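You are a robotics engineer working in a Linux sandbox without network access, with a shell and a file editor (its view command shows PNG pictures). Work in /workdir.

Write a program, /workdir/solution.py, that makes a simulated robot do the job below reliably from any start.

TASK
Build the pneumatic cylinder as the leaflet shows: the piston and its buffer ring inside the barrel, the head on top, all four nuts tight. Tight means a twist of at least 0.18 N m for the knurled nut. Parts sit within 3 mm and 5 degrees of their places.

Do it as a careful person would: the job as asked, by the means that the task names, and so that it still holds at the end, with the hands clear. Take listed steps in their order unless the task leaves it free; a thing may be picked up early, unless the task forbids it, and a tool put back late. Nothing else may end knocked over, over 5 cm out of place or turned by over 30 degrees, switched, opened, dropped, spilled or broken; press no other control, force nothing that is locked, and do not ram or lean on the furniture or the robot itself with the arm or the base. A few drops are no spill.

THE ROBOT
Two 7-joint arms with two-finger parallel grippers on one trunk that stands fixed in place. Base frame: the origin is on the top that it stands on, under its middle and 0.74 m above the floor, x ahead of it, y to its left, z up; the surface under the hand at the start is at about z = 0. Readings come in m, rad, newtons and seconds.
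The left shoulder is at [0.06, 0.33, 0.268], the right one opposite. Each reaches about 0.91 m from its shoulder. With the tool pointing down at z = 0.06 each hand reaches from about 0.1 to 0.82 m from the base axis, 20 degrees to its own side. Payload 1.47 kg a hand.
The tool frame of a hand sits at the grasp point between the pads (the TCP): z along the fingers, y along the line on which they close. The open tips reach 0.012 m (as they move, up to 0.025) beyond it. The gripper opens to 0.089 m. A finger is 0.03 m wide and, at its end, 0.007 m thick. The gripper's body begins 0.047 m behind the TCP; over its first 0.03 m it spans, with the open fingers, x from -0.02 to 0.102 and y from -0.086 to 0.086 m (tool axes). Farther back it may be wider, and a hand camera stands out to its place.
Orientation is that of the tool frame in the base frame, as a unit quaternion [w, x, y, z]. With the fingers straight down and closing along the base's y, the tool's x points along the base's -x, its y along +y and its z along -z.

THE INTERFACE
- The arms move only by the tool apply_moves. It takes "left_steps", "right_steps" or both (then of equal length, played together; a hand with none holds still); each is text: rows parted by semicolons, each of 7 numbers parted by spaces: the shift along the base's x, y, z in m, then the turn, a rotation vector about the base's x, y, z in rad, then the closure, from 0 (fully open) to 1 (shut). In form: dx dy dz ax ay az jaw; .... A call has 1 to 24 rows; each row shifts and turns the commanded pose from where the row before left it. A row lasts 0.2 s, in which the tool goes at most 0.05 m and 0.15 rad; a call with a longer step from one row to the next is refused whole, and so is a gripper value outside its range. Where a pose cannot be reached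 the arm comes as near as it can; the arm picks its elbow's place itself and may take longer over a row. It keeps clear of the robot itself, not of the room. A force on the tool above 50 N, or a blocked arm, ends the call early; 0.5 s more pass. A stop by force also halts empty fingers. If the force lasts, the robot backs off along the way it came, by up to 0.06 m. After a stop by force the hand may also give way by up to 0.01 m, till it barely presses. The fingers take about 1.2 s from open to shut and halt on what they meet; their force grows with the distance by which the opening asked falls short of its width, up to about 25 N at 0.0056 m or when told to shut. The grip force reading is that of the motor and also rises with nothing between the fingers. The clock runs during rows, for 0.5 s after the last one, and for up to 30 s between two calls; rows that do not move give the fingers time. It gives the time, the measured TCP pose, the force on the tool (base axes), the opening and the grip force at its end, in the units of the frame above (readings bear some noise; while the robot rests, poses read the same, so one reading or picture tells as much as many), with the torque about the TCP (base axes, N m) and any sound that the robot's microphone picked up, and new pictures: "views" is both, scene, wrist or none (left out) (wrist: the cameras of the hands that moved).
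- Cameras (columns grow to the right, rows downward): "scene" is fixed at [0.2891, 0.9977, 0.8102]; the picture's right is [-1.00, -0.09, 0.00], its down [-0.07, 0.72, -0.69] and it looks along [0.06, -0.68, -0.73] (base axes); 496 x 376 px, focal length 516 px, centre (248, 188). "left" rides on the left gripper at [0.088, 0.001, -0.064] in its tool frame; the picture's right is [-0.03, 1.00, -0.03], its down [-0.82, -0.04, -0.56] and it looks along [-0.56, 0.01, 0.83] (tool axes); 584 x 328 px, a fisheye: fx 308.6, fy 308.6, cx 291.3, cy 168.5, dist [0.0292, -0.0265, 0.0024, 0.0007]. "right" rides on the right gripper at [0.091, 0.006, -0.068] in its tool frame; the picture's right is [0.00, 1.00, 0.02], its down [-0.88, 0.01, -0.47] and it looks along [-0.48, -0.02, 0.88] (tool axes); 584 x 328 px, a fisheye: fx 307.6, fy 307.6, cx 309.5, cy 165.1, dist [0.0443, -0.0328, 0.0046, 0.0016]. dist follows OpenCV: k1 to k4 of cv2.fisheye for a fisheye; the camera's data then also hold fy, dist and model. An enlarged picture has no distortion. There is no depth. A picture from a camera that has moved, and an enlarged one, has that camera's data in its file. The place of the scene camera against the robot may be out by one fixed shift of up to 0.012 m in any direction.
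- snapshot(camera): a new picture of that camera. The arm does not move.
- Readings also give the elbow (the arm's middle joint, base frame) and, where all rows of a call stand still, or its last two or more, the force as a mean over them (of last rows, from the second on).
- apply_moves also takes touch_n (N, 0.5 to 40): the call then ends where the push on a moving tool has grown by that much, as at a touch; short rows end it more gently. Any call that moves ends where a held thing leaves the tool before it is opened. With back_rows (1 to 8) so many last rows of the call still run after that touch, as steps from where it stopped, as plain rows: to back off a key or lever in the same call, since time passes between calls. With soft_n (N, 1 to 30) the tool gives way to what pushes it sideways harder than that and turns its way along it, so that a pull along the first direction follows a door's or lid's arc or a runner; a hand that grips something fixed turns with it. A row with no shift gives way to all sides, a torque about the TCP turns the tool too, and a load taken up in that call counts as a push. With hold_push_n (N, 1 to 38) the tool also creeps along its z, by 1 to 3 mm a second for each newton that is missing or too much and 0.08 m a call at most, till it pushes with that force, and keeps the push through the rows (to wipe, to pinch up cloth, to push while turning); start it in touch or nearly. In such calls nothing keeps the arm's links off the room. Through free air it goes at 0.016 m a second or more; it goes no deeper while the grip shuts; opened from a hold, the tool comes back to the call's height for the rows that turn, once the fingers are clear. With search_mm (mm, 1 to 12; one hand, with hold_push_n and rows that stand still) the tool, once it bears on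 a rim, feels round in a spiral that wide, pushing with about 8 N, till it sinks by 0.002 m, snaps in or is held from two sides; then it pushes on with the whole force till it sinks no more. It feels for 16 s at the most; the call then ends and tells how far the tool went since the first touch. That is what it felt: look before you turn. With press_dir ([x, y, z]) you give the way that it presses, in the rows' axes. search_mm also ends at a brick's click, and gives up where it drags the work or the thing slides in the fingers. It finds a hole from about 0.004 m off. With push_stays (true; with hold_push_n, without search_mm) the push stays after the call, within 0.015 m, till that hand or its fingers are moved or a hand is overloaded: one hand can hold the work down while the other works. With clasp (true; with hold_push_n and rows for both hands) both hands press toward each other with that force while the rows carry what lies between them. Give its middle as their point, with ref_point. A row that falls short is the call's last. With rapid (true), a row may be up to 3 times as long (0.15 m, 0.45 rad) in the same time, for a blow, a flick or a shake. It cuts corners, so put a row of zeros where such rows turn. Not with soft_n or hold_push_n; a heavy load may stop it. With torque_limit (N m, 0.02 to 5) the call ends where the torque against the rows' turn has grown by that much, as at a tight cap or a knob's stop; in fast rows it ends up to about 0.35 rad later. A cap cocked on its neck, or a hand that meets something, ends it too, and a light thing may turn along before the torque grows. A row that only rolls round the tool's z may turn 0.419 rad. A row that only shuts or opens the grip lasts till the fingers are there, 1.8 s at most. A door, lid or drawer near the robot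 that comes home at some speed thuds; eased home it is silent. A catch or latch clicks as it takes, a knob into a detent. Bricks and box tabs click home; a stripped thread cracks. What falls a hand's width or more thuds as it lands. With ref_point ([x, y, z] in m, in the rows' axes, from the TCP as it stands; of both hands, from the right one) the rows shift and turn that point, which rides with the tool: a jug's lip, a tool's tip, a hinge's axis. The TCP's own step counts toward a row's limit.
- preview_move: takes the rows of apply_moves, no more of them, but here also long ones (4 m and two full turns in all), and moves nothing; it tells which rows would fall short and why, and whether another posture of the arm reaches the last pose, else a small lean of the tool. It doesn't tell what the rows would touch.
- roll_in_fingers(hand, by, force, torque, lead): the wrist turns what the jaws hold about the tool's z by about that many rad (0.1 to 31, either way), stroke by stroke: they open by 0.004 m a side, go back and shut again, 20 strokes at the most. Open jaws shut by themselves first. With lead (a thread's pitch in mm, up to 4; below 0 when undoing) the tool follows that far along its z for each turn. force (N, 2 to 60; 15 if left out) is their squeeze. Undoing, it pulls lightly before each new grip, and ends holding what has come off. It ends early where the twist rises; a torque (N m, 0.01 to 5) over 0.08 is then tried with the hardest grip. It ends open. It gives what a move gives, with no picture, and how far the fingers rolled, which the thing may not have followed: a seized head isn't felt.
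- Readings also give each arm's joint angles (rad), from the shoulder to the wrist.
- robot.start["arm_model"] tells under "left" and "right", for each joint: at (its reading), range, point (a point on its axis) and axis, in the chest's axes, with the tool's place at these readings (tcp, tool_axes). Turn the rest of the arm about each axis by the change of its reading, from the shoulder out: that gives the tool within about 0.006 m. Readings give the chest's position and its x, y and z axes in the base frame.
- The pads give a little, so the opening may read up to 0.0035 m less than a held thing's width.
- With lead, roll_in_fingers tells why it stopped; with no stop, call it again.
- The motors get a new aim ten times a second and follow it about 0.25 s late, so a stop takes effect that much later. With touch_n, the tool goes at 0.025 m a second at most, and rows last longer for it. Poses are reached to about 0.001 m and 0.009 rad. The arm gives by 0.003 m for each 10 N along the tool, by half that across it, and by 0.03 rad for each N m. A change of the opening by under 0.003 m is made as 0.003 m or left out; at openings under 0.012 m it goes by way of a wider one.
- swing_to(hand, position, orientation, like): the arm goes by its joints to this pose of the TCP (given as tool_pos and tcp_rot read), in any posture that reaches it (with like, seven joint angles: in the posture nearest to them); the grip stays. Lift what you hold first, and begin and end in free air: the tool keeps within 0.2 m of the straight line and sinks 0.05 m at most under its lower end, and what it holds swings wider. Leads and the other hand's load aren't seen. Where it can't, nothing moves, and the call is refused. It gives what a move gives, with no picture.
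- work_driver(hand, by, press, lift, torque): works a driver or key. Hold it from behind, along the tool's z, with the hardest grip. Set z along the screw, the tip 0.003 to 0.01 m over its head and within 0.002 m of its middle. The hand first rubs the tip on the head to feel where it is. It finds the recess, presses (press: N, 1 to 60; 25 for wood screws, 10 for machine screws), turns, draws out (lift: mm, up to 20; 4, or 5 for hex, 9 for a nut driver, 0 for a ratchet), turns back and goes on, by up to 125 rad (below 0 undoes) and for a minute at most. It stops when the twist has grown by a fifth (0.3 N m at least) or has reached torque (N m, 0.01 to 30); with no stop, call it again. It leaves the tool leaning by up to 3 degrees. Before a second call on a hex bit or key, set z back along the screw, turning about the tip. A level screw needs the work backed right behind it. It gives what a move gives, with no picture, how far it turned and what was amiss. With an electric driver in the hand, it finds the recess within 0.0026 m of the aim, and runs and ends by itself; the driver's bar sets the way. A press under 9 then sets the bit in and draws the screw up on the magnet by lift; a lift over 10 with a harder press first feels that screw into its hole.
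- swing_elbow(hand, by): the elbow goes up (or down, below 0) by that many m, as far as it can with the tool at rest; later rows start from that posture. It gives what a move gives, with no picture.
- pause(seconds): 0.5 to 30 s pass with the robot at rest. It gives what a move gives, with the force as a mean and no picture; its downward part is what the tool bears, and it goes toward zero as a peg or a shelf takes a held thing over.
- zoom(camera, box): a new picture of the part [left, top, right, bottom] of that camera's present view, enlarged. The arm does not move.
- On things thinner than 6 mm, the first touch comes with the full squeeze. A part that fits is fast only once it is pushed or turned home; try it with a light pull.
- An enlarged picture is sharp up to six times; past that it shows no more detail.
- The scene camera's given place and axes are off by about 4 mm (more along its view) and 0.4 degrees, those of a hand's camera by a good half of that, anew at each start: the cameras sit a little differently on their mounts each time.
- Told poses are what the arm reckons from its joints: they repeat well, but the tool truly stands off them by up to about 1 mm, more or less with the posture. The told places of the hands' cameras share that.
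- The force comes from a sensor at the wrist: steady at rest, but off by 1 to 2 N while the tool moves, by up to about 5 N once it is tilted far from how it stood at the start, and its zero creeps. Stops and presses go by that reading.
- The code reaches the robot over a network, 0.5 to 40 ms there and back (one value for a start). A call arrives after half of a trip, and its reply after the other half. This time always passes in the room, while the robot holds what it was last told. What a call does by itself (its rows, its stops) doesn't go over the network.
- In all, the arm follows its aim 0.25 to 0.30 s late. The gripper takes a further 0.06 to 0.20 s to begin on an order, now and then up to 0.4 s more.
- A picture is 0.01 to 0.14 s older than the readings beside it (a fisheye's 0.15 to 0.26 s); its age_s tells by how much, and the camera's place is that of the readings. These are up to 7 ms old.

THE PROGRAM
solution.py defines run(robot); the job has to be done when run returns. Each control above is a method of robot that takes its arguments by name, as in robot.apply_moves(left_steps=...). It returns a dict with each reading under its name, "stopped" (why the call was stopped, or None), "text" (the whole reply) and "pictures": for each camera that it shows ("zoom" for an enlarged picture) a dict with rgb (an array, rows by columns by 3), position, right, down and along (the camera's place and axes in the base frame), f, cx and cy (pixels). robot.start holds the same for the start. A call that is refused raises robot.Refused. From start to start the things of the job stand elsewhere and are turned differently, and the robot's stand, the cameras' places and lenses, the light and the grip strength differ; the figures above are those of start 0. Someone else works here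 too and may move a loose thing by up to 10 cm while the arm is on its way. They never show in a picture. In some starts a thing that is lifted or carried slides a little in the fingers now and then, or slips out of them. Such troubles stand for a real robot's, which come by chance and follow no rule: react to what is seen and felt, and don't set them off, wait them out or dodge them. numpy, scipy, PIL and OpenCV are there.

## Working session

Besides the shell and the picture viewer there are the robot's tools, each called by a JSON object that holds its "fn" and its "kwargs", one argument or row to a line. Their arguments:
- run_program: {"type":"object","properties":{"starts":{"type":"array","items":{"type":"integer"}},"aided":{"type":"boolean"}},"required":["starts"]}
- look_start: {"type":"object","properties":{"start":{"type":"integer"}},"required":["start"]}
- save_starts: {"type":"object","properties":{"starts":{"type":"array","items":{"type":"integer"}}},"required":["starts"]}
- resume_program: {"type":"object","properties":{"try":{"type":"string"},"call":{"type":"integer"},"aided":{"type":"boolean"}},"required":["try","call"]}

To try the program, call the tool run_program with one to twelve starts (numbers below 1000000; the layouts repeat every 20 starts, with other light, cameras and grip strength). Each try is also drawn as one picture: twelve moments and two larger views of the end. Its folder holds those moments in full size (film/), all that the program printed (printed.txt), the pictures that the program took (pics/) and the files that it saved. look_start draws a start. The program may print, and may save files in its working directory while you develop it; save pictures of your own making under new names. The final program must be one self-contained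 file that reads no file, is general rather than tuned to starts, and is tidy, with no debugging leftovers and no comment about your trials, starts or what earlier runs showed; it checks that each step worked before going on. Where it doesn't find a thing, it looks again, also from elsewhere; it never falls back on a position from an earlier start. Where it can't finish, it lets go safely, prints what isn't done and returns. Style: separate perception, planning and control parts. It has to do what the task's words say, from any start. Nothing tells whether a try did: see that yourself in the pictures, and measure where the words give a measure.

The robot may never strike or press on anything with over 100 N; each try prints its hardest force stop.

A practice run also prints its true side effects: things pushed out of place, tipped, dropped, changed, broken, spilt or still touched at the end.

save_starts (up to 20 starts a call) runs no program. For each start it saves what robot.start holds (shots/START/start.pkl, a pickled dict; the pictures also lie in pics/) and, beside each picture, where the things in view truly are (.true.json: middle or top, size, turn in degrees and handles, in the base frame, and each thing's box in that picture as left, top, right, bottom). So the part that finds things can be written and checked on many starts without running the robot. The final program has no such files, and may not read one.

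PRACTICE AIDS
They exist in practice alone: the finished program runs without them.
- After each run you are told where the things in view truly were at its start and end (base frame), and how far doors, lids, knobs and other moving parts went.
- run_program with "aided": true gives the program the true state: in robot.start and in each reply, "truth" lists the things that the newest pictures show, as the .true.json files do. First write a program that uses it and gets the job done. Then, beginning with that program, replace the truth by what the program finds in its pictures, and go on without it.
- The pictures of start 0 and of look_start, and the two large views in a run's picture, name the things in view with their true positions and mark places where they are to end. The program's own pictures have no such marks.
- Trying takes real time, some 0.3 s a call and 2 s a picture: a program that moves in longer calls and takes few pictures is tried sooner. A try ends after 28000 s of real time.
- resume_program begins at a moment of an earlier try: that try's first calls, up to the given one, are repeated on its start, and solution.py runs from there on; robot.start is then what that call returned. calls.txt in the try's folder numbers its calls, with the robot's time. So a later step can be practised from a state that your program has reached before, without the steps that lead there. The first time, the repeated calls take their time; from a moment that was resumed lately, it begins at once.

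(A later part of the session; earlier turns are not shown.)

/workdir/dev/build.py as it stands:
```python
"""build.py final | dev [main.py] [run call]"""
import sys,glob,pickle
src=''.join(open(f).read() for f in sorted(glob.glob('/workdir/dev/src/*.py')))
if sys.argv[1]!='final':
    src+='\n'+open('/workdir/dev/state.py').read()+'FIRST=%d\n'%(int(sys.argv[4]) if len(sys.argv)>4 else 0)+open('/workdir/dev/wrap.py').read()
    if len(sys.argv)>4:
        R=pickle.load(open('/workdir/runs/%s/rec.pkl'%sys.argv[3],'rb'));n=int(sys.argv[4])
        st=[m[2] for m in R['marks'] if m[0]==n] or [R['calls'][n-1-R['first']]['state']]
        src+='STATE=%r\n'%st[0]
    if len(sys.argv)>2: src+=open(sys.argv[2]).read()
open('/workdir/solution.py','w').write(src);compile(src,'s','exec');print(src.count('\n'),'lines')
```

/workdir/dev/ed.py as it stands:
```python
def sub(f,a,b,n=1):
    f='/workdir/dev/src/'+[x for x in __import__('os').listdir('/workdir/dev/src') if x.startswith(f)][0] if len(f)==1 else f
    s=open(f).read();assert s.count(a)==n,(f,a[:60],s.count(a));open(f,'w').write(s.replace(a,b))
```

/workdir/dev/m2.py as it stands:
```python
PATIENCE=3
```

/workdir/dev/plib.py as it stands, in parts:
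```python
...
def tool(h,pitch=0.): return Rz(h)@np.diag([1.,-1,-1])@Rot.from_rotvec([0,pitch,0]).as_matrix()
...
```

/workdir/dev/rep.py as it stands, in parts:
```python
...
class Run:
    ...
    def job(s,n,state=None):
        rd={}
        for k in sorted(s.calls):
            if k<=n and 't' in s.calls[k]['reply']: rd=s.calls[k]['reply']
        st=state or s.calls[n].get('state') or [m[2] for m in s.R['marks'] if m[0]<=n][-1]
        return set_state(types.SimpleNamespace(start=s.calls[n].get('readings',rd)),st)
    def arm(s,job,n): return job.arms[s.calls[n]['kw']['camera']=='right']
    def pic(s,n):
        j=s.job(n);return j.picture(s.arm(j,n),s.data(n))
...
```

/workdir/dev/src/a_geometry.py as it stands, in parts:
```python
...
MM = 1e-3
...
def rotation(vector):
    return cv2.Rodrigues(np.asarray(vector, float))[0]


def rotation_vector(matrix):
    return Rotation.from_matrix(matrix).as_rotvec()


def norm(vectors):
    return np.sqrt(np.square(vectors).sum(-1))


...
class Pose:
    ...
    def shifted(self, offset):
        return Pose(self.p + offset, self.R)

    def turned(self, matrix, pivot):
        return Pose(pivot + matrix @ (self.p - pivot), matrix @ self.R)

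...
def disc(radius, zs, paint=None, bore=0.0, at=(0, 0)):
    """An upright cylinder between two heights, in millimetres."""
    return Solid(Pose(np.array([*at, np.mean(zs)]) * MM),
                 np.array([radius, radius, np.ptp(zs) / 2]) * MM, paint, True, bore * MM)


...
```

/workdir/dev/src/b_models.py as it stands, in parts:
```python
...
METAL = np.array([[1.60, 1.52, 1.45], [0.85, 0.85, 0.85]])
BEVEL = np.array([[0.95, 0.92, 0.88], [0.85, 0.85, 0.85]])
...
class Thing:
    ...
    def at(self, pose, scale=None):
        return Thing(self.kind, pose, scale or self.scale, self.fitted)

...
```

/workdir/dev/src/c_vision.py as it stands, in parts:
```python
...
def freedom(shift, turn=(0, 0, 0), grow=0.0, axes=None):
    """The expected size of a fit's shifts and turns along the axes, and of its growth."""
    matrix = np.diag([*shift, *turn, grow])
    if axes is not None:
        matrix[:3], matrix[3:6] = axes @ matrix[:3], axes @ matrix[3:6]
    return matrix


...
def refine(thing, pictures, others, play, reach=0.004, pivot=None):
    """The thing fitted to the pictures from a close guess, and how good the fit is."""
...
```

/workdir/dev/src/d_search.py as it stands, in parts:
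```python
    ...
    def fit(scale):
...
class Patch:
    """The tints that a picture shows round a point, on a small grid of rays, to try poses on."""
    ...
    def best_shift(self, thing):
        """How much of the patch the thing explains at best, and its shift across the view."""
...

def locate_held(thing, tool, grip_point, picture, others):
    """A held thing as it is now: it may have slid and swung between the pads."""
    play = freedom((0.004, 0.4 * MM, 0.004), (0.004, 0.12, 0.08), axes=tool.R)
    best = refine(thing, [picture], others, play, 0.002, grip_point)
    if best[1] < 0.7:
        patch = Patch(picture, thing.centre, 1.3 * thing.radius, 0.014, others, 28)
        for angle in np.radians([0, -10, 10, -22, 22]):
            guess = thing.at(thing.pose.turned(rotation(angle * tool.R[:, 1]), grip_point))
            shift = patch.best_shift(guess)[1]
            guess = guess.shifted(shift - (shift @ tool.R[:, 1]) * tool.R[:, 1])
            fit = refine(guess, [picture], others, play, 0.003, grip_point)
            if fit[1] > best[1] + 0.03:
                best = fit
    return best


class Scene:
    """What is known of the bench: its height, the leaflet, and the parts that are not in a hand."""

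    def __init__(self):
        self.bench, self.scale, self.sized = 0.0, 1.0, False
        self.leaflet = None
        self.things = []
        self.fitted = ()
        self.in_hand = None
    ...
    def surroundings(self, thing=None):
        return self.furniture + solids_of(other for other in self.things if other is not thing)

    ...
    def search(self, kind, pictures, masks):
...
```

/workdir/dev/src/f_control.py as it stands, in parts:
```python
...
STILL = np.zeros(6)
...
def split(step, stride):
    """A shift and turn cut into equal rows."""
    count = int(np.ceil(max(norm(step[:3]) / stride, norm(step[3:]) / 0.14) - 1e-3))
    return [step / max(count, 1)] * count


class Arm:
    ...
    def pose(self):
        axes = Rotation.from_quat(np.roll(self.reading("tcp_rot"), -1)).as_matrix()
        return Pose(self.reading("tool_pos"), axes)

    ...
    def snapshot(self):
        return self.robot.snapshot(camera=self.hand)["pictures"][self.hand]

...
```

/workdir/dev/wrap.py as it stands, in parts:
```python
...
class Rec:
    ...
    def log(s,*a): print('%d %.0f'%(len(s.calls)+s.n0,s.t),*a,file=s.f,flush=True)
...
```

View /tmp/m.png

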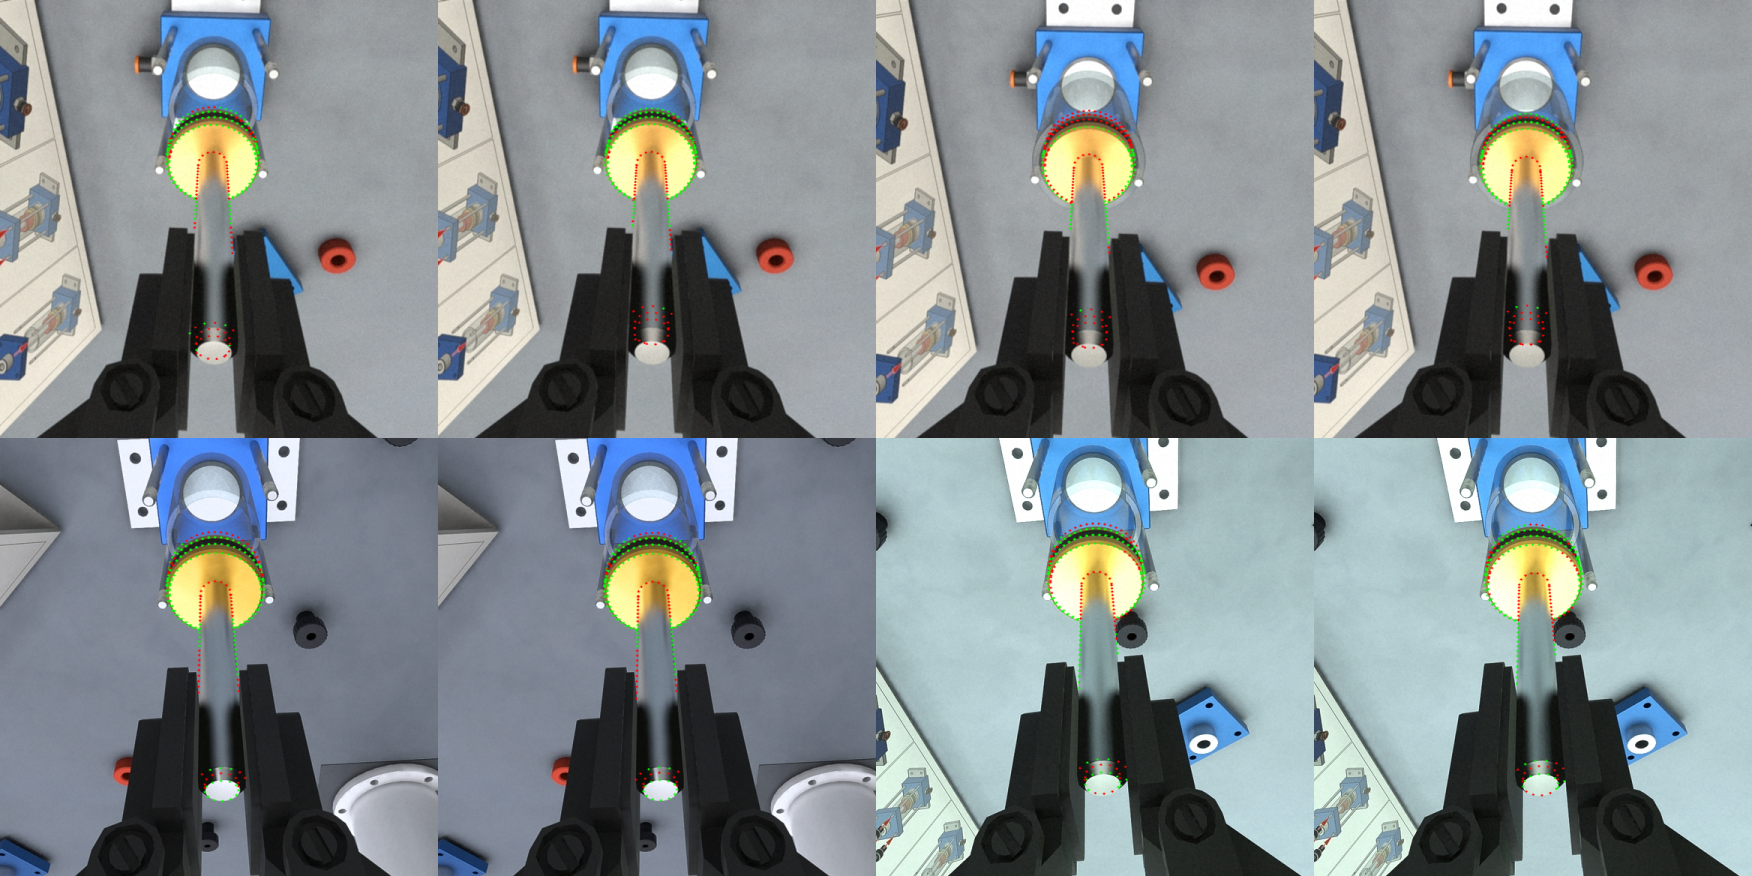

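```bash
cd /workdir/dev; python - <<'E'
from ed import sub
sub('b','''PAPER =''','''STEEL = BEVEL[[1, 1]]
PAPER =''')
sub('b','disc(6, (16, 102), BEVEL), disc(4, (102, 104), METAL)','disc(6, (16, 102), STEEL), disc(4, (102, 104), METAL)')
sub('f','[np.append(sag * Z, STILL[3:])] * (abs(sag) > MM) + self','[np.append(sag * Z, STILL[3:])] * bool(abs(sag) > MM) + self')
E
cat > heldall.py <<'E'
from rep import *
import re
for d in sorted(sum([glob.glob('/workdir/runs/%s_start*'%a) for a in sys.argv[2:]],[])):
    r=Run(d.split('/')[-1])
    for l in open(d+'/log.txt'):
        if 'locate_held' in l and re.search(sys.argv[1],l):
            n=int(l.split()[0]);j=r.job(n);arm=r.arm(j,n);p=r.pic(n);H=arm.held
            h,q=locate_held(H,arm.pose,arm.pose(arm.grasp.point),p,j.scene.surroundings())
            q0=refine(H,[p],j.scene.surroundings(),freedom((.0004,)*3,(.004,)*3),.001,arm.pose(arm.grasp.point))[1]
            T=[t for t in r.calls[n]['reply'].get('truth',[]) if h.kind in t['name']]
            t=min(T,key=lambda t:norm(np.array(t['centre'])-H.centre)) if T else None
            print(d[-11:],n,h.kind,'slid',np.round((h.centre-H.centre)@arm.pose.R*1e3,1),'turn',np.round(np.degrees(rotation_vector(h.pose.R@H.pose.R.T)@arm.pose.R),1),'q %.2f q0 %.2f'%(q,q0),'| true',t and np.round((np.array(t['centre'])-H.centre)@arm.pose.R*1e3,1),t and t['tilt'])
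E
export OMP_NUM_THREADS=1; python heldall.py 'piston|ring|nut|head|barrel' 018 | sort -k3,3
```

```text
/018_start0 67 barrel slid [-1.5 -0.2  0.8] turn [ 0.1 -0.5  0.2] q 0.63 q0 0.56 | true [-0.7 -0.3  0.2] 0
/018_start1 46 barrel slid [ 0.2 -0.  -0.7] turn [ 0.1 -0.7  0.6] q 0.77 q0 0.75 | true [-0.4 -0.3  1. ] 0
/018_start2 64 barrel slid [-0.3 -0.3 -1.4] turn [ 0.1 -0.   0.1] q 0.71 q0 0.55 | true [ 0.2 -0.3 -0.6] 0
/018_start3 67 barrel slid [ 0.2  0.5 -0.1] turn [-0.2 -0.3 -1.1] q 0.68 q0 0.70 | true [-0.3 -0.3  0.3] 0
/018_start4 64 barrel slid [0.2 0.1 0.6] turn [-0.  -0.3  0.1] q 0.71 q0 0.65 | true [-1.2  0.4  0.6] 0
/018_start5 53 barrel slid [0.1 0.1 0.4] turn [-0.2 -0.3 -0.5] q 0.78 q0 0.78 | true [-0.7 -0.2  0.6] 0
/018_start0 130 head slid [-0.2  0.1 -0.2] turn [-0.1 -0.2  0.1] q 0.84 q0 0.85 | true [-0.4  0.2  0.2] 0
/018_start1 108 head slid [0.1 0.2 0.1] turn [-0.  -0.  -0.1] q 0.86 q0 0.86 | true [ 0.3 -0.2  0.6] 0
/018_start3 131 head slid [0.4 0.5 0.2] turn [-0.1 -0.1  0. ] q 0.84 q0 0.84 | true [0.2 0.2 0.5] 0
/018_start4 127 head slid [-0.2 -0.6  0.2] turn [0.1 0.3 0.1] q 0.89 q0 0.89 | true [-0.9 -0.3  0.3] 0
/018_start5 122 head slid [-0.2  0.  -0.2] turn [-0.2 -1.   0.1] q 0.77 q0 0.79 | true [-0.8  0.4 -0. ] 0
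/018_start0 149 nut slid [-1.1  0.2  0.8] turn [-0.  1.  0.] q 0.81 q0 0.83 | true [ 0.8 -0.6 -0.1] 0
/018_start1 127 nut slid [-0.1 -0.1 -0.2] turn [ 0.1 -1.   0.9] q 0.73 q0 0.70 | true [ 0.4 -0.3 -0.3] 0
/018_start3 149 nut slid [-1.6  0.4  1.3] turn [-0.   0.3  0.2] q 0.79 q0 0.80 | true [-1.   0.4  0.2] 0
/018_start4 147 nut slid [-1.6 -0.2  0.6] turn [ 0.   0.6 -0.2] q 0.77 q0 0.81 | true [ 0.   0.1 -0.1] 0
/018_start5 145 nut slid [ 0.8 -0.  -1.5] turn [ 0.  -2.1  0.1] q 0.61 q0 0.61 | true [-0.5  0.1 -0.1] 0
/018_start0 88 piston slid [-0.5 -0.1  0.5] turn [ 0.2 -0.1 -0.1] q 0.78 q0 0.76 | true [-0.4 -0.8  1. ] 0
/018_start1 69 piston slid [-0.4 -0.1 -0.2] turn [ 0.1 -0.1  0.1] q 0.66 q0 0.66 | true [-0.2 -0.5 -0. ] 0
/018_start2 106 piston slid [-0.9 -0.  -0. ] turn [ 0.  -1.5 -0. ] q 0.51 q0 0.28 | true [-1.9  0.6 -2.2] 2
/018_start2 86 piston slid [1.5 0.  1.1] turn [-0.1 -3.1 -1.4] q 0.65 q0 0.66 | true [-0.3  0.3 -0.9] 0
/018_start2 97 piston slid [-0.5 -0.1  0.4] turn [-0.  -1.3 -2.2] q 0.53 q0 0.54 | true [-1.1  0.3 -2.2] 2
/018_start3 89 piston slid [0.  0.5 0.2] turn [-0.2  0.1  0. ] q 0.73 q0 0.73 | true [0.6 0.  0.3] 0
/018_start4 87 piston slid [ 0.5 -0.3  1.4] turn [ 0.1 -1.8  0.9] q 0.74 q0 0.73 | true [-0.2  0.3 -0.2] 0
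/018_start5 79 piston slid [-0.   0.2  1.9] turn [-0.1 -1.9 -0.9] q 0.71 q0 0.69 | true [0.1 0.6 0. ] 0
/018_start0 108 ring slid [-1.2  0.4  1.1] turn [ 0.  -1.7  0.2] q 0.76 q0 0.78 | true [-0.  -0.1  0.7] 0
/018_start1 88 ring slid [-1.3  0.   1.2] turn [ 0.1 -1.5  0.6] q 0.73 q0 0.72 | true [ 0.2 -0.5  0.4] 0
/018_start3 109 ring slid [-1.6  0.2  1.4] turn [ 0.  -1.8 -0. ] q 0.78 q0 0.78 | true [-0.2 -0.1  0.5] 0
/018_start4 105 ring slid [-1.1 -0.3  0.9] turn [ 0.1 -1.2  0.4] q 0.79 q0 0.78 | true [ 0.2  0.2 -0.2] 0
/018_start5 99 ring slid [-0.1 -0.  -0. ] turn [ 0.  -1.8  0.1] q 0.79 q0 0.77 | true [ 0.4 -0.1 -0.3] 0
```

```bash
cd /workdir/dev; python - <<'E'
from ed import sub
s=open('src/d_search.py').read()
a=s.index('def locate_held');b=s.index('class Scene')
s=s[:a]+'''def locate_held(thing, tool, grip_point, picture, others):
    """A held thing as it is now; it is taken to have slid or swung only if that fits clearly better."""
    fits = [refine(thing, [picture], others, freedom((0.4 * MM,) * 3, (0.004,) * 3), MM, grip_point)]
    if fits[0][1] < 0.72:
        play = freedom((0.004, 0.4 * MM, 0.004), (0.004, 0.12, 0.08), axes=tool.R)
        patch = Patch(picture, thing.centre, 1.3 * thing.radius, 0.014, others, 28)
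        guesses = [thing, thing.shifted(-0.004 * Z)]
        for angle in np.radians([0, -10, 10, -22, 22]):
            guess = thing.at(thing.pose.turned(rotation(angle * tool.R[:, 1]), grip_point))
            shift = patch.best_shift(guess)[1]
            guesses.append(guess.shifted(shift - (shift @ tool.R[:, 1]) * tool.R[:, 1]))
        fits += [refine(guess, [picture], others, play, 0.003, grip_point) for guess in guesses]
    return max(fits, key=lambda fit: fit[1] + 0.1 * (fit is fits[0]))


'''+s[b:]
open('src/d_search.py','w').write(s)
E
cd ..; python dev/build.py dev dev/m2.py
```

```text
1808 lines
```

{"fn": "run_program", "kwargs": {
  "starts": [1,2,6,7,8,10],
  "aided": true
}}

```text
start 1: the program ran to its end; ended at 642 s after 315 calls; force stops 0; side effects: none; picture: runs/019_start1/film.png
truly, at the start (base frame, m): cylinder base middle [0.185, 0.092, 0.055], turned -54.0 degrees; cylinder barrel middle [0.478, 0.419, 0.034], turned -155.0 degrees; piston middle [0.265, -0.166, 0.051], turned 65.0 degrees; buffer ring middle [0.545, 0.225, 0.005], turned -96.0 degrees; cylinder head middle [0.361, 0.32, 0.014], turned 161.0 degrees; knurled nut middle [0.332, -0.095, 0.011], turned -128.0 degrees; knurled nut middle [0.287, 0.188, 0.011], turned -39.0 degrees; knurled nut middle [0.422, 0.272, 0.011], turned -21.0 degrees; knurled nut middle [0.305, -0.019, 0.011], turned -163.0 degrees; cylinder leaflet middle [0.569, 0.01, 0.129], turned -139.0 degrees
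truly, at the end (base frame, m): cylinder base middle [0.181, 0.095, 0.055], turned -65.0 degrees; cylinder barrel middle [0.189, 0.099, 0.056], turned -145.0 degrees; piston middle [0.189, 0.098, 0.08], turned 60.0 degrees; buffer ring middle [0.189, 0.098, 0.05], turned -148.0 degrees; cylinder head middle [0.189, 0.099, 0.103], turned 115.0 degrees; knurled nut middle [0.203, 0.136, 0.117], turned -148.0 degrees; knurled nut middle [0.153, 0.113, 0.117], turned -109.0 degrees; knurled nut middle [0.226, 0.086, 0.117], turned -76.0 degrees; knurled nut middle [0.176, 0.063, 0.117], turned 127.0 degrees; cylinder leaflet middle [0.569, 0.01, 0.129], turned -139.0 degrees
Trying again: no hand can reach the nut.
Trying again: no hand can reach the nut.
Trying again: no hand can reach the nut.
Not finished: it failed too often.

start 2: the program ran to its end; ended at 160 s after 112 calls; force stops 0; side effects: ac piston is still touched; picture: runs/019_start2/film.png
truly, at the start (base frame, m): cylinder base middle [0.227, 0.292, 0.048], turned 145.0 degrees; cylinder barrel middle [0.417, 0.339, 0.027], turned 25.0 degrees; piston middle [0.226, -0.089, 0.044], turned 52.0 degrees; buffer ring middle [0.5, 0.342, -0.001], turned -134.0 degrees; cylinder head middle [0.564, 0.294, 0.008], turned 70.0 degrees; knurled nut middle [0.205, 0.05, 0.005], turned 157.0 degrees; knurled nut middle [0.307, 0.191, 0.005], turned -154.0 degrees; knurled nut middle [0.145, 0.176, 0.005], turned 149.0 degrees; knurled nut middle [0.298, 0.009, 0.005], turned -99.0 degrees; cylinder leaflet middle [0.613, 0.014, 0.13], turned -140.0 degrees
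truly, at the end (base frame, m): cylinder base middle [0.435, 0.142, 0.048], turned 36.0 degrees; cylinder barrel middle [0.43, 0.149, 0.106], turned 60.0 degrees; piston middle [0.429, 0.149, 0.177], turned 73.0 degrees; buffer ring middle [0.5, 0.342, -0.001], turned -134.0 degrees; cylinder head middle [0.564, 0.294, 0.008], turned 70.0 degrees; knurled nut middle [0.205, 0.05, 0.005], turned 157.0 degrees; knurled nut middle [0.307, 0.191, 0.005], turned -154.0 degrees; knurled nut middle [0.145, 0.176, 0.005], turned 149.0 degrees; knurled nut middle [0.298, 0.009, 0.005], turned -99.0 degrees; cylinder leaflet middle [0.613, 0.014, 0.13], turned -140.0 degrees
Trying again: the piston did not go down onto its seat.
Trying again: the piston did not go down onto its seat.
Trying again: the piston did not go down onto its seat.
Not finished: it failed too often.

start 6: the program ran to its end; ended at 722 s after 424 calls; force stops 0; side effects: none; picture: runs/019_start6/film.png
truly, at the start (base frame, m): cylinder base middle [0.192, 0.199, 0.054], turned 135.0 degrees; cylinder barrel middle [0.287, 0.03, 0.032], turned -177.0 degrees; piston middle [0.17, 0.043, 0.05], turned 109.0 degrees; buffer ring middle [0.365, 0.35, 0.001], turned 66.0 degrees; cylinder head middle [0.417, 0.232, 0.011], turned 95.0 degrees; knurled nut middle [0.035, -0.08, 0.007], turned -30.0 degrees; knurled nut middle [0.198, -0.18, 0.007], turned 87.0 degrees; knurled nut middle [0.192, 0.095, 0.007], turned 100.0 degrees; knurled nut middle [0.093, -0.039, 0.007], turned 57.0 degrees; cylinder leaflet middle [0.491, -0.042, 0.134], turned -136.0 degrees
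truly, at the end (base frame, m): cylinder base middle [0.251, 0.154, 0.054], turned -13.0 degrees; cylinder barrel middle [0.253, 0.163, 0.056], turned 140.0 degrees; piston middle [0.253, 0.163, 0.08], turned 79.0 degrees; buffer ring middle [0.253, 0.163, 0.049], turned -38.0 degrees; cylinder head middle [0.254, 0.163, 0.105], turned -13.0 degrees; knurled nut middle [0.275, 0.128, 0.12], turned 170.0 degrees; knurled nut middle [0.231, 0.198, 0.12], turned 0.0 degrees; knurled nut middle [0.288, 0.185, 0.119], turned 52.0 degrees; knurled nut middle [0.218, 0.141, 0.122], turned -80.0 degrees; cylinder leaflet middle [0.491, -0.042, 0.134], turned -136.0 degrees
Trying again: the head did not go down onto its seat.
Trying again: the head did not go down onto its seat.
Trying again: the base is not where it was.
Trying again: no hand can reach the nut.
Trying again: no hand can reach the nut.
Trying again: no hand can reach the nut.
Not finished: it failed too often.

start 7: the program ran to its end; ended at 675 s after 387 calls; force stops 0; side effects: none; picture: runs/019_start7/film.png
truly, at the start (base frame, m): cylinder base middle [0.432, -0.165, 0.055], turned 88.0 degrees; cylinder barrel middle [0.112, 0.084, 0.034], turned 33.0 degrees; piston middle [0.342, -0.095, 0.052], turned 123.0 degrees; buffer ring middle [0.141, -0.205, 0.006], turned 151.0 degrees; cylinder head middle [0.21, -0.059, 0.014], turned 140.0 degrees; knurled nut middle [0.301, -0.39, 0.011], turned 168.0 degrees; knurled nut middle [0.279, -0.318, 0.011], turned -29.0 degrees; knurled nut middle [0.422, -0.368, 0.011], turned -79.0 degrees; knurled nut middle [0.356, -0.265, 0.011], turned -40.0 degrees; cylinder leaflet middle [0.599, -0.021, 0.122], turned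 -42.0 degrees
truly, at the end (base frame, m): cylinder base middle [0.285, 0.093, 0.055], turned 154.0 degrees; cylinder barrel middle [0.281, 0.084, 0.057], turned 37.0 degrees; piston middle [0.281, 0.084, 0.08], turned 141.0 degrees; buffer ring middle [0.281, 0.084, 0.051], turned 168.0 degrees; cylinder head middle [0.28, 0.084, 0.104], turned 154.0 degrees; knurled nut middle [0.318, 0.097, 0.12], turned -136.0 degrees; knurled nut middle [0.269, 0.121, 0.118], turned 69.0 degrees; knurled nut middle [0.294, 0.047, 0.119], turned 139.0 degrees; knurled nut middle [0.244, 0.071, 0.117], turned 18.0 degrees; cylinder leaflet middle [0.599, -0.021, 0.122], turned -42.0 degrees
Trying again: no hand can reach the nut.
Trying again: no hand can reach the nut.
Trying again: no hand can reach the nut.
Not finished: it failed too often.

start 8: the program ran to its end; ended at 229 s after 164 calls; force stops 0; side effects: ac head is still touched; picture: runs/019_start8/film.png
truly, at the start (base frame, m): cylinder base middle [0.163, -0.179, 0.047], turned 38.0 degrees; cylinder barrel middle [0.19, -0.061, 0.027], turned 13.0 degrees; piston middle [0.304, -0.267, 0.043], turned 177.0 degrees; buffer ring middle [0.268, 0.044, 0.0], turned 104.0 degrees; cylinder head middle [0.292, 0.182, 0.008], turned 146.0 degrees; knurled nut middle [0.269, -0.351, 0.005], turned 175.0 degrees; knurled nut middle [0.22, -0.354, 0.005], turned -63.0 degrees; knurled nut middle [0.43, -0.177, 0.005], turned -53.0 degrees; knurled nut middle [0.397, -0.473, 0.005], turned 157.0 degrees; cylinder leaflet middle [0.571, -0.106, 0.119], turned -92.0 degrees
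truly, at the end (base frame, m): cylinder base middle [0.347, -0.07, 0.047], turned 125.0 degrees; cylinder barrel middle [0.34, -0.075, 0.048], turned -27.0 degrees; piston middle [0.34, -0.075, 0.07], turned -163.0 degrees; buffer ring middle [0.339, -0.075, 0.042], turned 63.0 degrees; cylinder head middle [0.34, -0.075, 0.157], turned 125.0 degrees; knurled nut middle [0.269, -0.351, 0.005], turned 175.0 degrees; knurled nut middle [0.22, -0.354, 0.005], turned -63.0 degrees; knurled nut middle [0.43, -0.177, 0.005], turned -53.0 degrees; cylinder leaflet middle [0.571, -0.106, 0.119], turned -92.0 degrees
Trying again: the barrel is not where it was.
Trying again: the head did not go down onto its seat.
Trying again: the head did not go down onto its seat.
Trying again: the head did not go down onto its seat.
Not finished: it failed too often.

start 10: the program ran to its end; ended at 740 s after 391 calls; force stops 0; side effects: none; picture: runs/019_start10/film.png
truly, at the start (base frame, m): cylinder base middle [0.363, 0.129, 0.055], turned -56.0 degrees; cylinder barrel middle [0.493, 0.201, 0.032], turned 34.0 degrees; piston middle [0.434, 0.38, 0.051], turned 91.0 degrees; buffer ring middle [0.351, 0.33, 0.002], turned -146.0 degrees; cylinder head middle [0.585, 0.358, 0.011], turned 117.0 degrees; knurled nut middle [0.217, -0.008, 0.008], turned 178.0 degrees; knurled nut middle [0.136, 0.243, 0.008], turned -78.0 degrees; knurled nut middle [0.26, 0.126, 0.008], turned 55.0 degrees; knurled nut middle [0.221, 0.19, 0.008], turned -176.0 degrees; cylinder leaflet middle [0.548, -0.005, 0.134], turned -139.0 degrees
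truly, at the end (base frame, m): cylinder base middle [0.364, 0.182, 0.055], turned 25.0 degrees; cylinder barrel middle [0.36, 0.191, 0.056], turned 70.0 degrees; piston middle [0.36, 0.19, 0.081], turned 102.0 degrees; buffer ring middle [0.36, 0.19, 0.05], turned -170.0 degrees; cylinder head middle [0.36, 0.19, 0.105], turned 115.0 degrees; knurled nut middle [0.398, 0.177, 0.12], turned 29.0 degrees; knurled nut middle [0.321, 0.205, 0.121], turned -80.0 degrees; knurled nut middle [0.345, 0.153, 0.12], turned 42.0 degrees; knurled nut middle [0.374, 0.23, 0.12], turned -140.0 degrees; cylinder leaflet middle [0.548, -0.005, 0.134], turned -139.0 degrees
Trying again: no hand can reach the nut.
Trying again: no hand can reach the nut.
Not finished: it failed too often.
```

```bash
cd /workdir; sed -n '/> fit 1/,/> recover/p' runs/019_start2/log.txt | cut -c1-170 | sed -n 11,22p; echo;  sed -n '/> fit 3/,$p' runs/019_start8/log.txt | cut -c1-170 | head -42; echo; grep -v "   mv" runs/019_start8/log.txt | sed -n '/> fit 0/,/> fit 1/p' | cut -c1-150
```

```text
81 129    mv l 16 d 0.0 0.0 -57.6 touch_n=5 -> 226.5 -89.5 92.6 h-2.885 p0.002 j7 -1.17 F -0.4 0.2 0.3 T 0.0 g 29.4  
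82 131    mv l 1 d 0.0 0.0 0.0 -> 226.3 -89.4 91.4 h-2.885 p0.002 j7 -1.17 F -0.6 0.7 0.2 T 0.01 g 11.5  
83 132    mv l 2 d 0.1 0.0 0.0 -> 226.4 -89.4 91.4 h-2.885 p0.002 j7 -1.17 F -0.5 0.7 0.2 T 0.0 g 11.5  
84 133    mv l 2 d 0.0 0.0 15.0 -> 226.4 -89.2 107.5 h-2.885 p0.002 j7 -1.19 F 0.0 0.0 -2.0 T -0.01 g 11.5  
86 138    mv l 20 d 204.0 238.7 115.9 -> 429.9 149.4 222.2 h-2.511 p0.001 j7 -1.49 F -0.4 0.2 -2.2 T -0.01 g 11.5  
86 138   approach the base: left cost 0.11 pitch 0.00
87 138   locate_held piston slid [-1.   0.  -0.4] turn [-0.1 -0.3 -0. ] q 0.66
88 138   confirm base[430.3 148.8 -8.8 y36.1 t0.0] moved -0.2 -0.8 0.8 score 0.84
89 139    mv l 1 d 0.0 -1.1 -6.4 -> 429.2 148.1 216.6 h-2.511 p-0.001 j7 -1.48 F -0.3 0.0 -2.1 T -0.01 g 11.5  
90 140    mv l 1 d 0.0 0.0 0.0 -> 429.7 148.3 216.9 h-2.511 p0.006 j7 -1.49 F -0.2 0.1 -2.1 T -0.01 g 11.5  
91 143    mv l 24 d 0.0 0.0 -100.6 touch_n=7 -> 430.5 148.1 174.6 h-2.511 p0.008 j7 -1.48 F 0.0 0.2 -2.6 T 0.0 g 11.5 STOP stopped in row 11 (left hand): the force on the
91 143 MISHAP the piston did not go down onto its seat

124 190 > fit 3
125 192    mv r 1 d 0.0 0.0 0.0 -> 339.8 -74.3 170.1 h-0.947 p-0.001 j7 1.61 F 0.2 0.4 -0.1 T -0.02 g 44.8  
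127 196    mv r 16 d -47.0 256.5 -92.1 -> 293.4 182.3 78.3 h-0.336 p0.004 j7 1.69 F 0.1 0.0 -0.1 T -0.02 g 44.8  
127 196   approach the head: right cost 0.31 pitch 0.00
128 196   confirm head[292.3 181.3 -7.2 y55.8 t0.0] moved -0.5 -0.9 -0.5 score 0.90
131 197    mv r 1 d -1.1 -1.0 0.0 -> 292.5 181.4 78.0 h-0.336 p0.004 j7 1.69 F 0.2 0.0 0.1 T -0.01 g 44.8  
132 200    mv r 13 d 0.0 0.0 -42.2 touch_n=5 -> 292.3 181.2 35.9 h-0.336 p0.004 j7 1.72 F 0.1 0.0 -0.2 T 0.0 g 44.8  
133 201    mv r 1 d 0.0 0.0 0.0 -> 292.3 181.3 36.0 h-0.336 p0.004 j7 1.72 F 0.3 0.2 0.2 T 0.0 g 25.9  
134 202    mv r 2 d 0.0 0.0 15.0 -> 291.7 181.0 50.5 h-0.336 p0.004 j7 1.71 F 0.0 0.1 -1.8 T -0.01 g 25.9  
136 207    mv r 18 d 48.1 -255.9 133.3 -> 339.4 -74.7 184.5 h-0.683 p-0.003 j7 1.34 F -0.1 0.1 -1.8 T -0.01 g 25.9  
136 207   approach the base: right cost 0.04 pitch 0.00
137 207   locate_held head slid [-0.3  0.1 -0.3] turn [0.1 0.  0. ] q 0.88
138 207   confirm base[339.8 -74.5 -6.8 y125.5 t0.0] moved -0.1 0.4 0.2 score 0.72
139 208    mv r 1 d 0.9 0.0 -8.8 -> 340.9 -74.5 176.0 h-0.692 p-0.001 j7 1.35 F -0.1 0.1 -1.7 T 0.0 g 25.9  
140 208    mv r 1 d -0.7 0.0 0.0 -> 339.9 -74.0 175.3 h-0.692 p-0.001 j7 1.35 F -0.3 0.1 -1.8 T 0.0 g 25.9  
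141 209    mv r 1 d 0.0 -0.7 0.0 -> 340.1 -75.8 176.0 h-0.694 p-0.001 j7 1.35 F 0.2 0.2 -1.9 T -0.01 g 25.9  
142 212    mv r 16 d 0.0 0.0 -59.4 touch_n=7 -> 340.7 -74.9 126.9 h-0.693 p-0.001 j7 1.37 F -0.2 -0.2 -0.9 T -0.01 g 25.9 STOP stopped in row 12 (right hand): the force o
142 212 MISHAP the head did not go down onto its seat
142 212 > recover
143 213    mv r 4 d 0.0 0.0 56.9 -> 339.8 -75.2 184.6 h-0.693 p-0.001 j7 1.34 F 0.1 0.2 -1.9 T -0.02 g 25.9  
145 213 > fit 3
147 215    mv r 6 d 0.3 0.6 -0.9 -> 340.3 -74.5 183.4 h-0.683 p0.006 j7 1.34 F 0.2 0.2 -1.8 T -0.01 g 25.9  
147 215   approach the base: right cost 0.00 pitch 0.00
148 215   locate_held head slid [ 0.3 -0.3 -0.2] turn [ 0.3  0.2 -0.1] q 0.88
149 215   confirm base[340.2 -74.7 -6.5 y125.2 t0.0] moved 0.4 -0.2 0.3 score 0.72
150 216    mv r 1 d 0.0 0.0 -7.6 -> 340.5 -73.9 175.5 h-0.700 p-0.002 j7 1.36 F -0.1 0.2 -1.9 T -0.01 g 25.9  
151 217    mv r 1 d 0.0 -0.9 0.0 -> 340.6 -75.2 175.8 h-0.700 p-0.002 j7 1.35 F -0.2 0.3 -1.9 T 0.0 g 25.9  
152 220    mv r 16 d 0.0 0.0 -59.2 touch_n=7 -> 340.6 -74.9 126.9 h-0.698 p-0.001 j7 1.37 F 0.0 0.0 -0.9 T -0.01 g 25.9 STOP stopped in row 12 (right hand): the force on 
152 220 MISHAP the head did not go down onto its seat
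152 220 > recover
153 221    mv r 4 d 0.0 0.0 56.8 -> 340.0 -75.0 184.3 h-0.700 p-0.001 j7 1.35 F 0.0 0.1 -1.7 T -0.01 g 25.9  
155 221 > fit 3
157 224    mv r 6 d 0.3 0.2 -0.5 -> 339.9 -75.4 183.4 h-0.698 p-0.001 j7 1.35 F 0.0 0.1 -1.8 T -0.01 g 25.9  
157 224   approach the base: right cost 0.00 pitch -0.00
158 224   locate_held head slid [-0.2  0.2 -0.3] turn [ 0.2  0.1 -0. ] q 0.88
159 224   confirm base[339.8 -75.2 -6.3 y124.9 t0.0] moved -0.4 -0.5 0.2 score 0.74
160 224    mv r 1 d 0.0 0.0 -7.8 -> 340.0 -75.3 175.8 h-0.700 p-0.001 j7 1.35 F -0.1 0.2 -1.8 T 0.0 g 25.9  
161 228    mv r 16 d 0.0 0.0 -59.3 touch_n=7 -> 340.6 -75.1 126.7 h-0.698 p-0.001 j7 1.37 F -0.1 0.0 -1.4 T 0.0 g 25.9 STOP stopped in row 12 (right hand): the force on t
161 228 MISHAP the head did not go down onto its seat
161 228 > recover
162 229    mv r 4 d 0.0 0.0 57.1 -> 340.5 -74.6 184.8 h-0.700 p-0.001 j7 1.35 F 0.1 0.1 -2.1 T -0.01 g 25.9  
164 229 END cpu 28 real 292

58 107 > fit 0
61 115   approach the barrel: right cost 0.18 pitch 0.00
62 115   confirm barrel[188.8 -64.1 -7.1 y0.9 t0.0] moved -1.2 -3.1 -0.0 score 0.06
62 115 MISHAP the barrel is not where it was
62 115 > recover
65 116   recognise barrel[193.1 -7.5 -7.2 y-0.1 t0.0] score 0.83
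65 116 > fit 0
67 119   approach the barrel: right cost 0.10 pitch 0.00
68 119   confirm barrel[192.8 -8.2 -6.7 y-0.3 t0.0] moved -0.2 -0.7 0.5 score 0.77
75 129   approach the base: right cost 0.07 pitch -0.00
76 129   locate_held barrel slid [ 0.4  0.5 -0.3] turn [-0.1  0.  -0. ] q 0.61
77 129   confirm base[339.5 -74.8 -6.6 y125.8 t0.0] moved -0.1 -0.5 0.1 score 0.84
83 140   confirm base[339.6 -74.9 -6.8 y125.7 t0.0] moved 0.1 -0.1 -0.2 score 0.82
83 140 > fit 1
```

```bash
cd /workdir; sed -n '/> fit 7/,$p' runs/019_start1/log.txt | cut -c1-190 | head -75
```

```text
235 477 > fit 7
236 478    mv l 1 d 0.0 0.0 0.0 -> 233.3 90.2 187.7 h-2.979 p-0.002 j7 -1.99 F 0.1 0.6 -0.4 T 0.01 g 43.9  
238 482    mv l 15 d 98.8 -185.6 -109.0 -> 332.2 -95.5 78.5 h-2.618 p0.002 j7 -1.62 F 0.0 0.5 -0.1 T 0.02 g 43.9  
238 482   approach the nut: left cost 1.87 pitch 0.00
239 482   confirm nut[331.7 -95.2 -1.7 y-0.1 t0.0] moved -0.4 0.2 -0.3 score 0.91
242 486    mv l 13 d 0.0 0.0 -42.1 touch_n=5 -> 332.1 -95.3 36.5 h-2.618 p0.002 j7 -1.63 F 0.3 0.4 0.0 T 0.02 g 43.9  
243 487    mv l 1 d 0.0 0.0 0.0 -> 332.2 -95.4 36.7 h-2.618 p0.002 j7 -1.63 F 0.4 0.4 0.2 T 0.02 g 26.4  
244 488    mv l 2 d 0.0 0.0 15.0 -> 332.4 -95.5 51.6 h-2.618 p0.002 j7 -1.63 F 0.2 0.5 -0.5 T 0.0 g 26.4  
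246 494    mv l 24 d -103.5 183.3 140.7 -> 229.8 88.9 192.6 h-0.076 p-0.004 j7 0.85 F 0.6 0.0 -0.5 T 0.02 g 26.4  
247 496    mv l 8 d -27.2 48.2 1.0 -> 202.6 137.6 193.3 h0.588 p0.002 j7 1.40 F 0.3 0.1 -0.3 T 0.01 g 26.4  
247 496   approach the base: left cost -0.08 pitch 0.00
248 496   locate_held nut slid [-0.5 -0.3 -0.1] turn [ 0.1 -0.1 -0. ] q 0.78
249 496   confirm base[194.4 98.2 -0.8 y123.2 t0.0] moved -0.2 0.1 -0.2 score 0.78
250 497    mv l 1 d 0.0 -1.4 -8.3 -> 202.6 135.8 185.5 h0.588 p0.002 j7 1.40 F 0.1 0.2 -0.2 T 0.02 g 26.4  
251 498    mv l 1 d 0.0 0.0 0.0 -> 202.6 135.9 185.2 h0.574 p0.002 j7 1.39 F 0.1 0.4 -0.3 T 0.02 g 26.4  
252 501    mv l 13 d 0.0 0.0 -44.8 touch_n=4 -> 202.4 135.7 149.9 h0.574 p0.001 j7 1.39 F 0.2 0.3 0.3 T 0.02 g 26.4 STOP stopped in row 9 (left hand): the force on the tool changed by as muc
253 503    mv l 10 d 0.0 0.0 0.0 torque_limit=0.12 -> 202.8 136.1 149.1 h3.072 p-0.004 j7 -1.82 F 1.6 0.5 -2.7 T -0.01 g 26.4  
254 504    mv l 1 d 0.0 0.0 0.0 -> 202.6 135.7 149.6 h3.070 p-0.004 j7 -1.82 F 0.1 0.5 -0.2 T 0.01 g 33.1  
255 505    mv l 3 d 0.0 0.0 43.7 -> 202.1 135.4 193.9 h3.070 p-0.004 j7 -1.83 F 0.1 0.1 -0.4 T 0.0 g 33.1  
256 505   confirm base[194.4 97.9 -0.7 y122.6 t0.0] moved 0.0 -0.3 0.0 score 0.74
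256 505 > run_down 7
256 505 > screw 36.0 0.12 7
258 512    mv l 24 d 0.7 0.0 -6.3 -> 203.2 135.7 187.9 h-0.401 p-0.000 j7 0.50 F -0.1 0.3 -0.4 T 0.01 g 33.1  
259 515    mv l 14 d 0.0 0.5 0.0 -> 202.9 135.7 187.2 h1.134 p0.004 j7 1.80 F 0.1 0.5 -0.3 T 0.01 g 33.1  
259 515   approach the nut: left cost 1.16 pitch 0.00
260 516    mv l 1 d 0.0 0.0 0.0 -> 202.9 135.7 187.1 h1.134 p0.004 j7 1.80 F 0.1 0.4 -0.3 T 0.01 g 33.1  
261 516   confirm base[194.7 98.1 -0.5 y122.7 t0.0] moved 0.3 0.2 0.2 score 0.70
262 517    mv l 1 d 0.0 0.0 -17.3 -> 202.4 135.9 169.9 h1.134 p0.005 j7 1.80 F 0.2 0.6 -0.2 T 0.02 g 33.1  
263 518    mv l 1 d 0.0 0.0 0.0 -> 202.3 135.7 170.2 h1.134 p0.004 j7 1.80 F 0.2 0.3 -0.2 T 0.02 g 33.1  
264 520    mv l 9 d 0.0 0.0 -22.4 touch_n=4 -> 202.4 135.4 147.6 h1.134 p0.004 j7 1.80 F -0.1 0.3 -0.2 T 0.01 g 33.1  
265 521    mv l 1 d 0.0 0.0 0.0 -> 202.5 135.5 147.5 h1.134 p-0.006 j7 1.79 F 0.8 0.3 0.1 T 0.0 g 25.9  
266 524    mv l 10 d 0.0 0.0 0.0 torque_limit=0.12 -> 202.7 136.0 146.7 h-3.019 p-0.004 j7 -1.73 F 1.2 2.7 -0.4 T 0.01 g 25.7  
267 531    mv l 23 d 0.0 0.0 0.0 torque_limit=0.12 -> 202.7 136.2 146.9 h-3.006 p-0.004 j7 -1.72 F 0.8 -0.3 0.0 T 0.0 g 25.7  
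268 538    mv l 22 d 0.0 0.0 0.0 torque_limit=0.12 -> 203.2 135.8 148.1 h-3.016 p-0.004 j7 -1.72 F 0.6 -0.7 -0.2 T 0.01 g 25.9  
269 544    mv l 23 d 0.0 0.0 0.0 torque_limit=0.12 -> 202.6 136.2 147.8 h-3.012 p-0.002 j7 -1.72 F 0.8 0.1 -0.1 T 0.02 g 25.9  
270 550    mv l 22 d 0.0 0.0 0.0 torque_limit=0.12 -> 202.8 136.1 148.0 h-3.014 p-0.004 j7 -1.72 F 0.7 -0.7 -0.1 T 0.05 g 25.9  
271 557    mv l 23 d 0.0 0.0 0.0 torque_limit=0.12 -> 203.2 136.3 148.4 h-3.014 p0.004 j7 -1.73 F 1.2 3.8 1.3 T 0.04 g 25.9  
272 563    mv l 23 d 0.0 0.0 0.0 torque_limit=0.12 -> 203.3 136.0 148.1 h-3.008 p-0.004 j7 -1.72 F 1.5 -0.6 0.1 T 0.02 g 25.9  
273 570    mv l 22 d 0.0 0.0 0.0 torque_limit=0.12 -> 202.7 136.3 147.9 h-3.010 p-0.004 j7 -1.72 F -0.4 -0.4 -0.1 T -0.01 g 26.4  
274 576    mv l 22 d 0.0 0.0 0.0 torque_limit=0.12 -> 203.2 136.2 148.0 h-2.907 p-0.006 j7 -1.64 F 0.5 1.5 0.0 T -0.02 g 25.9 STOP stopped in row 22 (left hand): the torque grew by the amoun
275 578    mv l 1 d 0.0 0.0 0.0 -> 203.0 136.1 146.9 h-2.905 p-0.006 j7 -1.64 F 0.0 0.3 -0.1 T 0.01 g 33.1  
276 579    mv l 3 d 0.0 0.0 40.7 -> 202.9 136.0 187.9 h-2.907 p-0.008 j7 -1.64 F 0.2 0.4 -0.2 T 0.01 g 33.1  
276 579 > tighten
278 586    mv l 24 d 9.6 -23.0 0.0 -> 212.2 113.3 187.6 h0.006 p0.000 j7 0.84 F -0.3 0.3 0.0 T 0.02 g 33.1  
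279 588    mv l 7 d -0.5 -4.9 11.6 -> 212.2 109.1 199.5 h0.528 p0.000 j7 1.29 F 0.2 0.6 -0.3 T 0.01 g 33.1  
279 588   approach a place from which to see the base: left cost 1.13 pitch 0.00
280 588   confirm base[189.7 99.5 -0.7 y115.5 t0.0] moved -4.9 1.4 -0.2 score 0.77
282 593    mv l 20 d 16.0 -90.1 -85.1 -> 226.6 18.9 114.1 h-1.123 p-0.748 j7 0.03 F -0.6 0.9 -0.3 T -0.03 g 33.1  
282 593   approach the tie rods: left cost 0.00 pitch -0.75
283 595    mv l 1 d 0.0 0.0 0.0 -> 226.7 18.9 114.3 h-1.126 p-0.747 j7 0.03 F -0.5 0.7 -0.5 T -0.03 g 74.9  
284 595    mv l 1 d 1.5 0.0 0.0 -> 228.6 18.5 114.2 h-1.125 p-0.748 j7 0.02 F -0.4 1.1 -0.4 T 0.0 g 74.9  
285 596    mv l 1 d 0.0 0.0 0.0 -> 228.2 18.5 114.3 h-1.124 p-0.746 j7 0.03 F -0.8 0.8 -0.3 T -0.04 g 74.9  
286 601    mv l 20 d -23.5 49.2 -58.5 touch_n=6 -> 205.6 67.2 55.7 h-1.125 p-0.747 j7 0.03 F -0.4 0.5 -0.5 T -0.03 g 74.9  
287 603    mv l 1 d 0.0 0.0 0.0 -> 205.2 67.0 56.4 h-1.126 p-0.747 j7 0.03 F -1.4 -0.4 2.3 T 0.03 g 61.2  
287 603 > screw 0.27 4
287 603 MISHAP no hand can reach the nut
287 603 > recover
288 604    mv l 1 d 0.0 0.0 0.0 -> 205.6 67.7 55.7 h-1.126 p-0.747 j7 0.02 F -0.4 0.9 -0.2 T 0.0 g 67.7  
289 606    mv l 5 d 23.4 -49.0 58.2 -> 228.6 18.4 114.4 h-1.126 p-0.747 j7 0.02 F -0.6 0.9 -0.4 T -0.02 g 67.7  
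291 606 > tighten
293 610    mv l 12 d -28.0 61.3 84.6 -> 200.7 80.0 198.8 h-1.043 p0.002 j7 -0.06 F 0.0 0.2 -0.2 T 0.01 g 67.7  
293 610   approach a place from which to see the base: left cost 1.21 pitch 0.00
294 610   confirm base[189.8 99.4 -0.7 y115.6 t0.0] moved -0.8 2.3 0.2 score 0.77
296 613    mv l 12 d 27.6 -61.1 -84.3 -> 228.7 18.8 114.3 h-1.127 p-0.750 j7 0.02 F -0.5 1.0 -0.2 T -0.02 g 67.7  
296 613   approach the tie rods: left cost 0.00 pitch -0.75
297 614    mv l 1 d 0.0 0.0 0.0 -> 228.7 18.8 114.3 h-1.127 p-0.750 j7 0.02 F -0.6 0.8 -0.2 T -0.03 g 74.9  
298 619    mv l 20 d -23.5 49.2 -58.5 touch_n=6 -> 203.7 67.0 55.9 h-1.127 p-0.750 j7 0.03 F -0.4 0.8 -0.1 T -0.01 g 74.9  
299 621    mv l 1 d 0.0 0.0 0.0 -> 204.5 67.3 55.9 h-1.126 p-0.749 j7 0.03 F 2.3 0.1 -0.2 T -0.01 g 61.2  
299 621 > screw 0.27 4
299 621 MISHAP no hand can reach the nut
299 621 > recover
300 622    mv l 1 d 0.0 0.0 0.0 -> 203.4 67.3 55.9 h-1.126 p-0.749 j7 0.03 F -0.4 0.9 -0.1 T -0.01 g 67.7  
301 624    mv l 5 d 23.5 -49.2 58.5 -> 227.0 18.2 114.5 h-1.126 p-0.749 j7 0.03 F -0.2 1.1 -0.2 T 0.02 g 67.7  
303 624 > tighten
305 628    mv l 12 d -26.9 61.3 84.7 -> 200.4 78.7 199.3 h-1.047 p-0.006 j7 -0.07 F 0.3 0.6 0.0 T 0.0 g 67.7  
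```

```bash
cd /workdir; cat > dev/m3.py <<'E'
def main(rec):
    R=rec.r;h='left' if R.start['left_finger_gap']<.03 else 'right'
    def mv(s,**k):
        r=R.apply_moves(**{h+'_steps':s},**k);print(r[h+'_tool_pos'][2],r[h+'_contact_force'],(r['stopped'] or '')[:20],[l for l in r['text'].split('\n') if 'heard' in l])
    for k in range(8): mv('0 0 -0.0015 0 0 0 1')
    if h=='left':
        for k in range(9): mv('0 0 -0.005 0 0 0 1')
    print([(t['name'],t['foot_top_z']) for t in R.snapshot(camera=h)['truth'] if t['name'][-3:] in ('ton','ead','rel','ase')])
E
python dev/build.py dev dev/m3.py
```

```text
1815 lines
```

{"fn": "resume_program", "kwargs": {
  "try": "019_start2",
  "call": 91,
  "aided": true
}}

```text
start 2: the program ran to its end; ended at 156 s after 18 calls; force stops 0; side effects: ac piston is still touched; picture: runs/020_start2/film.png
truly, at the start (base frame, m): cylinder base middle [0.227, 0.292, 0.048], turned 145.0 degrees; cylinder barrel middle [0.417, 0.339, 0.027], turned 25.0 degrees; piston middle [0.226, -0.089, 0.044], turned 52.0 degrees; buffer ring middle [0.5, 0.342, -0.001], turned -134.0 degrees; cylinder head middle [0.564, 0.294, 0.008], turned 70.0 degrees; knurled nut middle [0.205, 0.05, 0.005], turned 157.0 degrees; knurled nut middle [0.307, 0.191, 0.005], turned -154.0 degrees; knurled nut middle [0.145, 0.176, 0.005], turned 149.0 degrees; knurled nut middle [0.298, 0.009, 0.005], turned -99.0 degrees; cylinder leaflet middle [0.613, 0.014, 0.13], turned -140.0 degrees
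truly, at the end (base frame, m): cylinder base middle [0.435, 0.142, 0.048], turned 36.0 degrees; cylinder barrel middle [0.43, 0.149, 0.049], turned 60.0 degrees; piston middle [0.43, 0.149, 0.074], turned 73.0 degrees; buffer ring middle [0.5, 0.342, -0.001], turned -134.0 degrees; cylinder head middle [0.564, 0.294, 0.008], turned 70.0 degrees; knurled nut middle [0.205, 0.05, 0.005], turned 157.0 degrees; knurled nut middle [0.307, 0.191, 0.005], turned -154.0 degrees; knurled nut middle [0.145, 0.176, 0.005], turned 149.0 degrees; knurled nut middle [0.298, 0.009, 0.005], turned -99.0 degrees; cylinder leaflet middle [0.613, 0.014, 0.13], turned -140.0 degrees
0.1738 [-0.3, 0.5, -2.3]  []
0.1717 [0.0, 0.3, -2.5]  []
0.1712 [-0.1, 0.4, -1.9]  []
0.1712 [-0.4, 1.0, 2.6]  []
0.1701 [-1.0, 1.5, 4.9]  []
0.1689 [-0.2, 1.9, 4.8]  []
0.1673 [-1.2, 1.8, 5.1]  []
0.1658 [-1.1, 1.7, 4.8]  []
0.1609 [-0.1, 1.8, 4.9]  []
0.1563 [-1.1, 2.1, 4.8]  []
0.1512 [-0.1, 1.9, 5.0]  []
0.1457 [-1.0, 1.4, 4.9]  []
0.1411 [-0.3, 1.8, 5.0]  []
0.1356 [-0.8, 1.5, 4.7]  []
0.1305 [-1.3, 1.6, 4.8]  []
0.1255 [-1.3, 1.4, 4.9]  []
0.121 [-0.2, 1.8, 4.9]  []
[('cylinder base', [-0.008, 0.103]), ('cylinder barrel', [0.014, 0.084]), ('piston', [0.022, 0.126]), ('cylinder head', [-0.008, 0.023])]
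```

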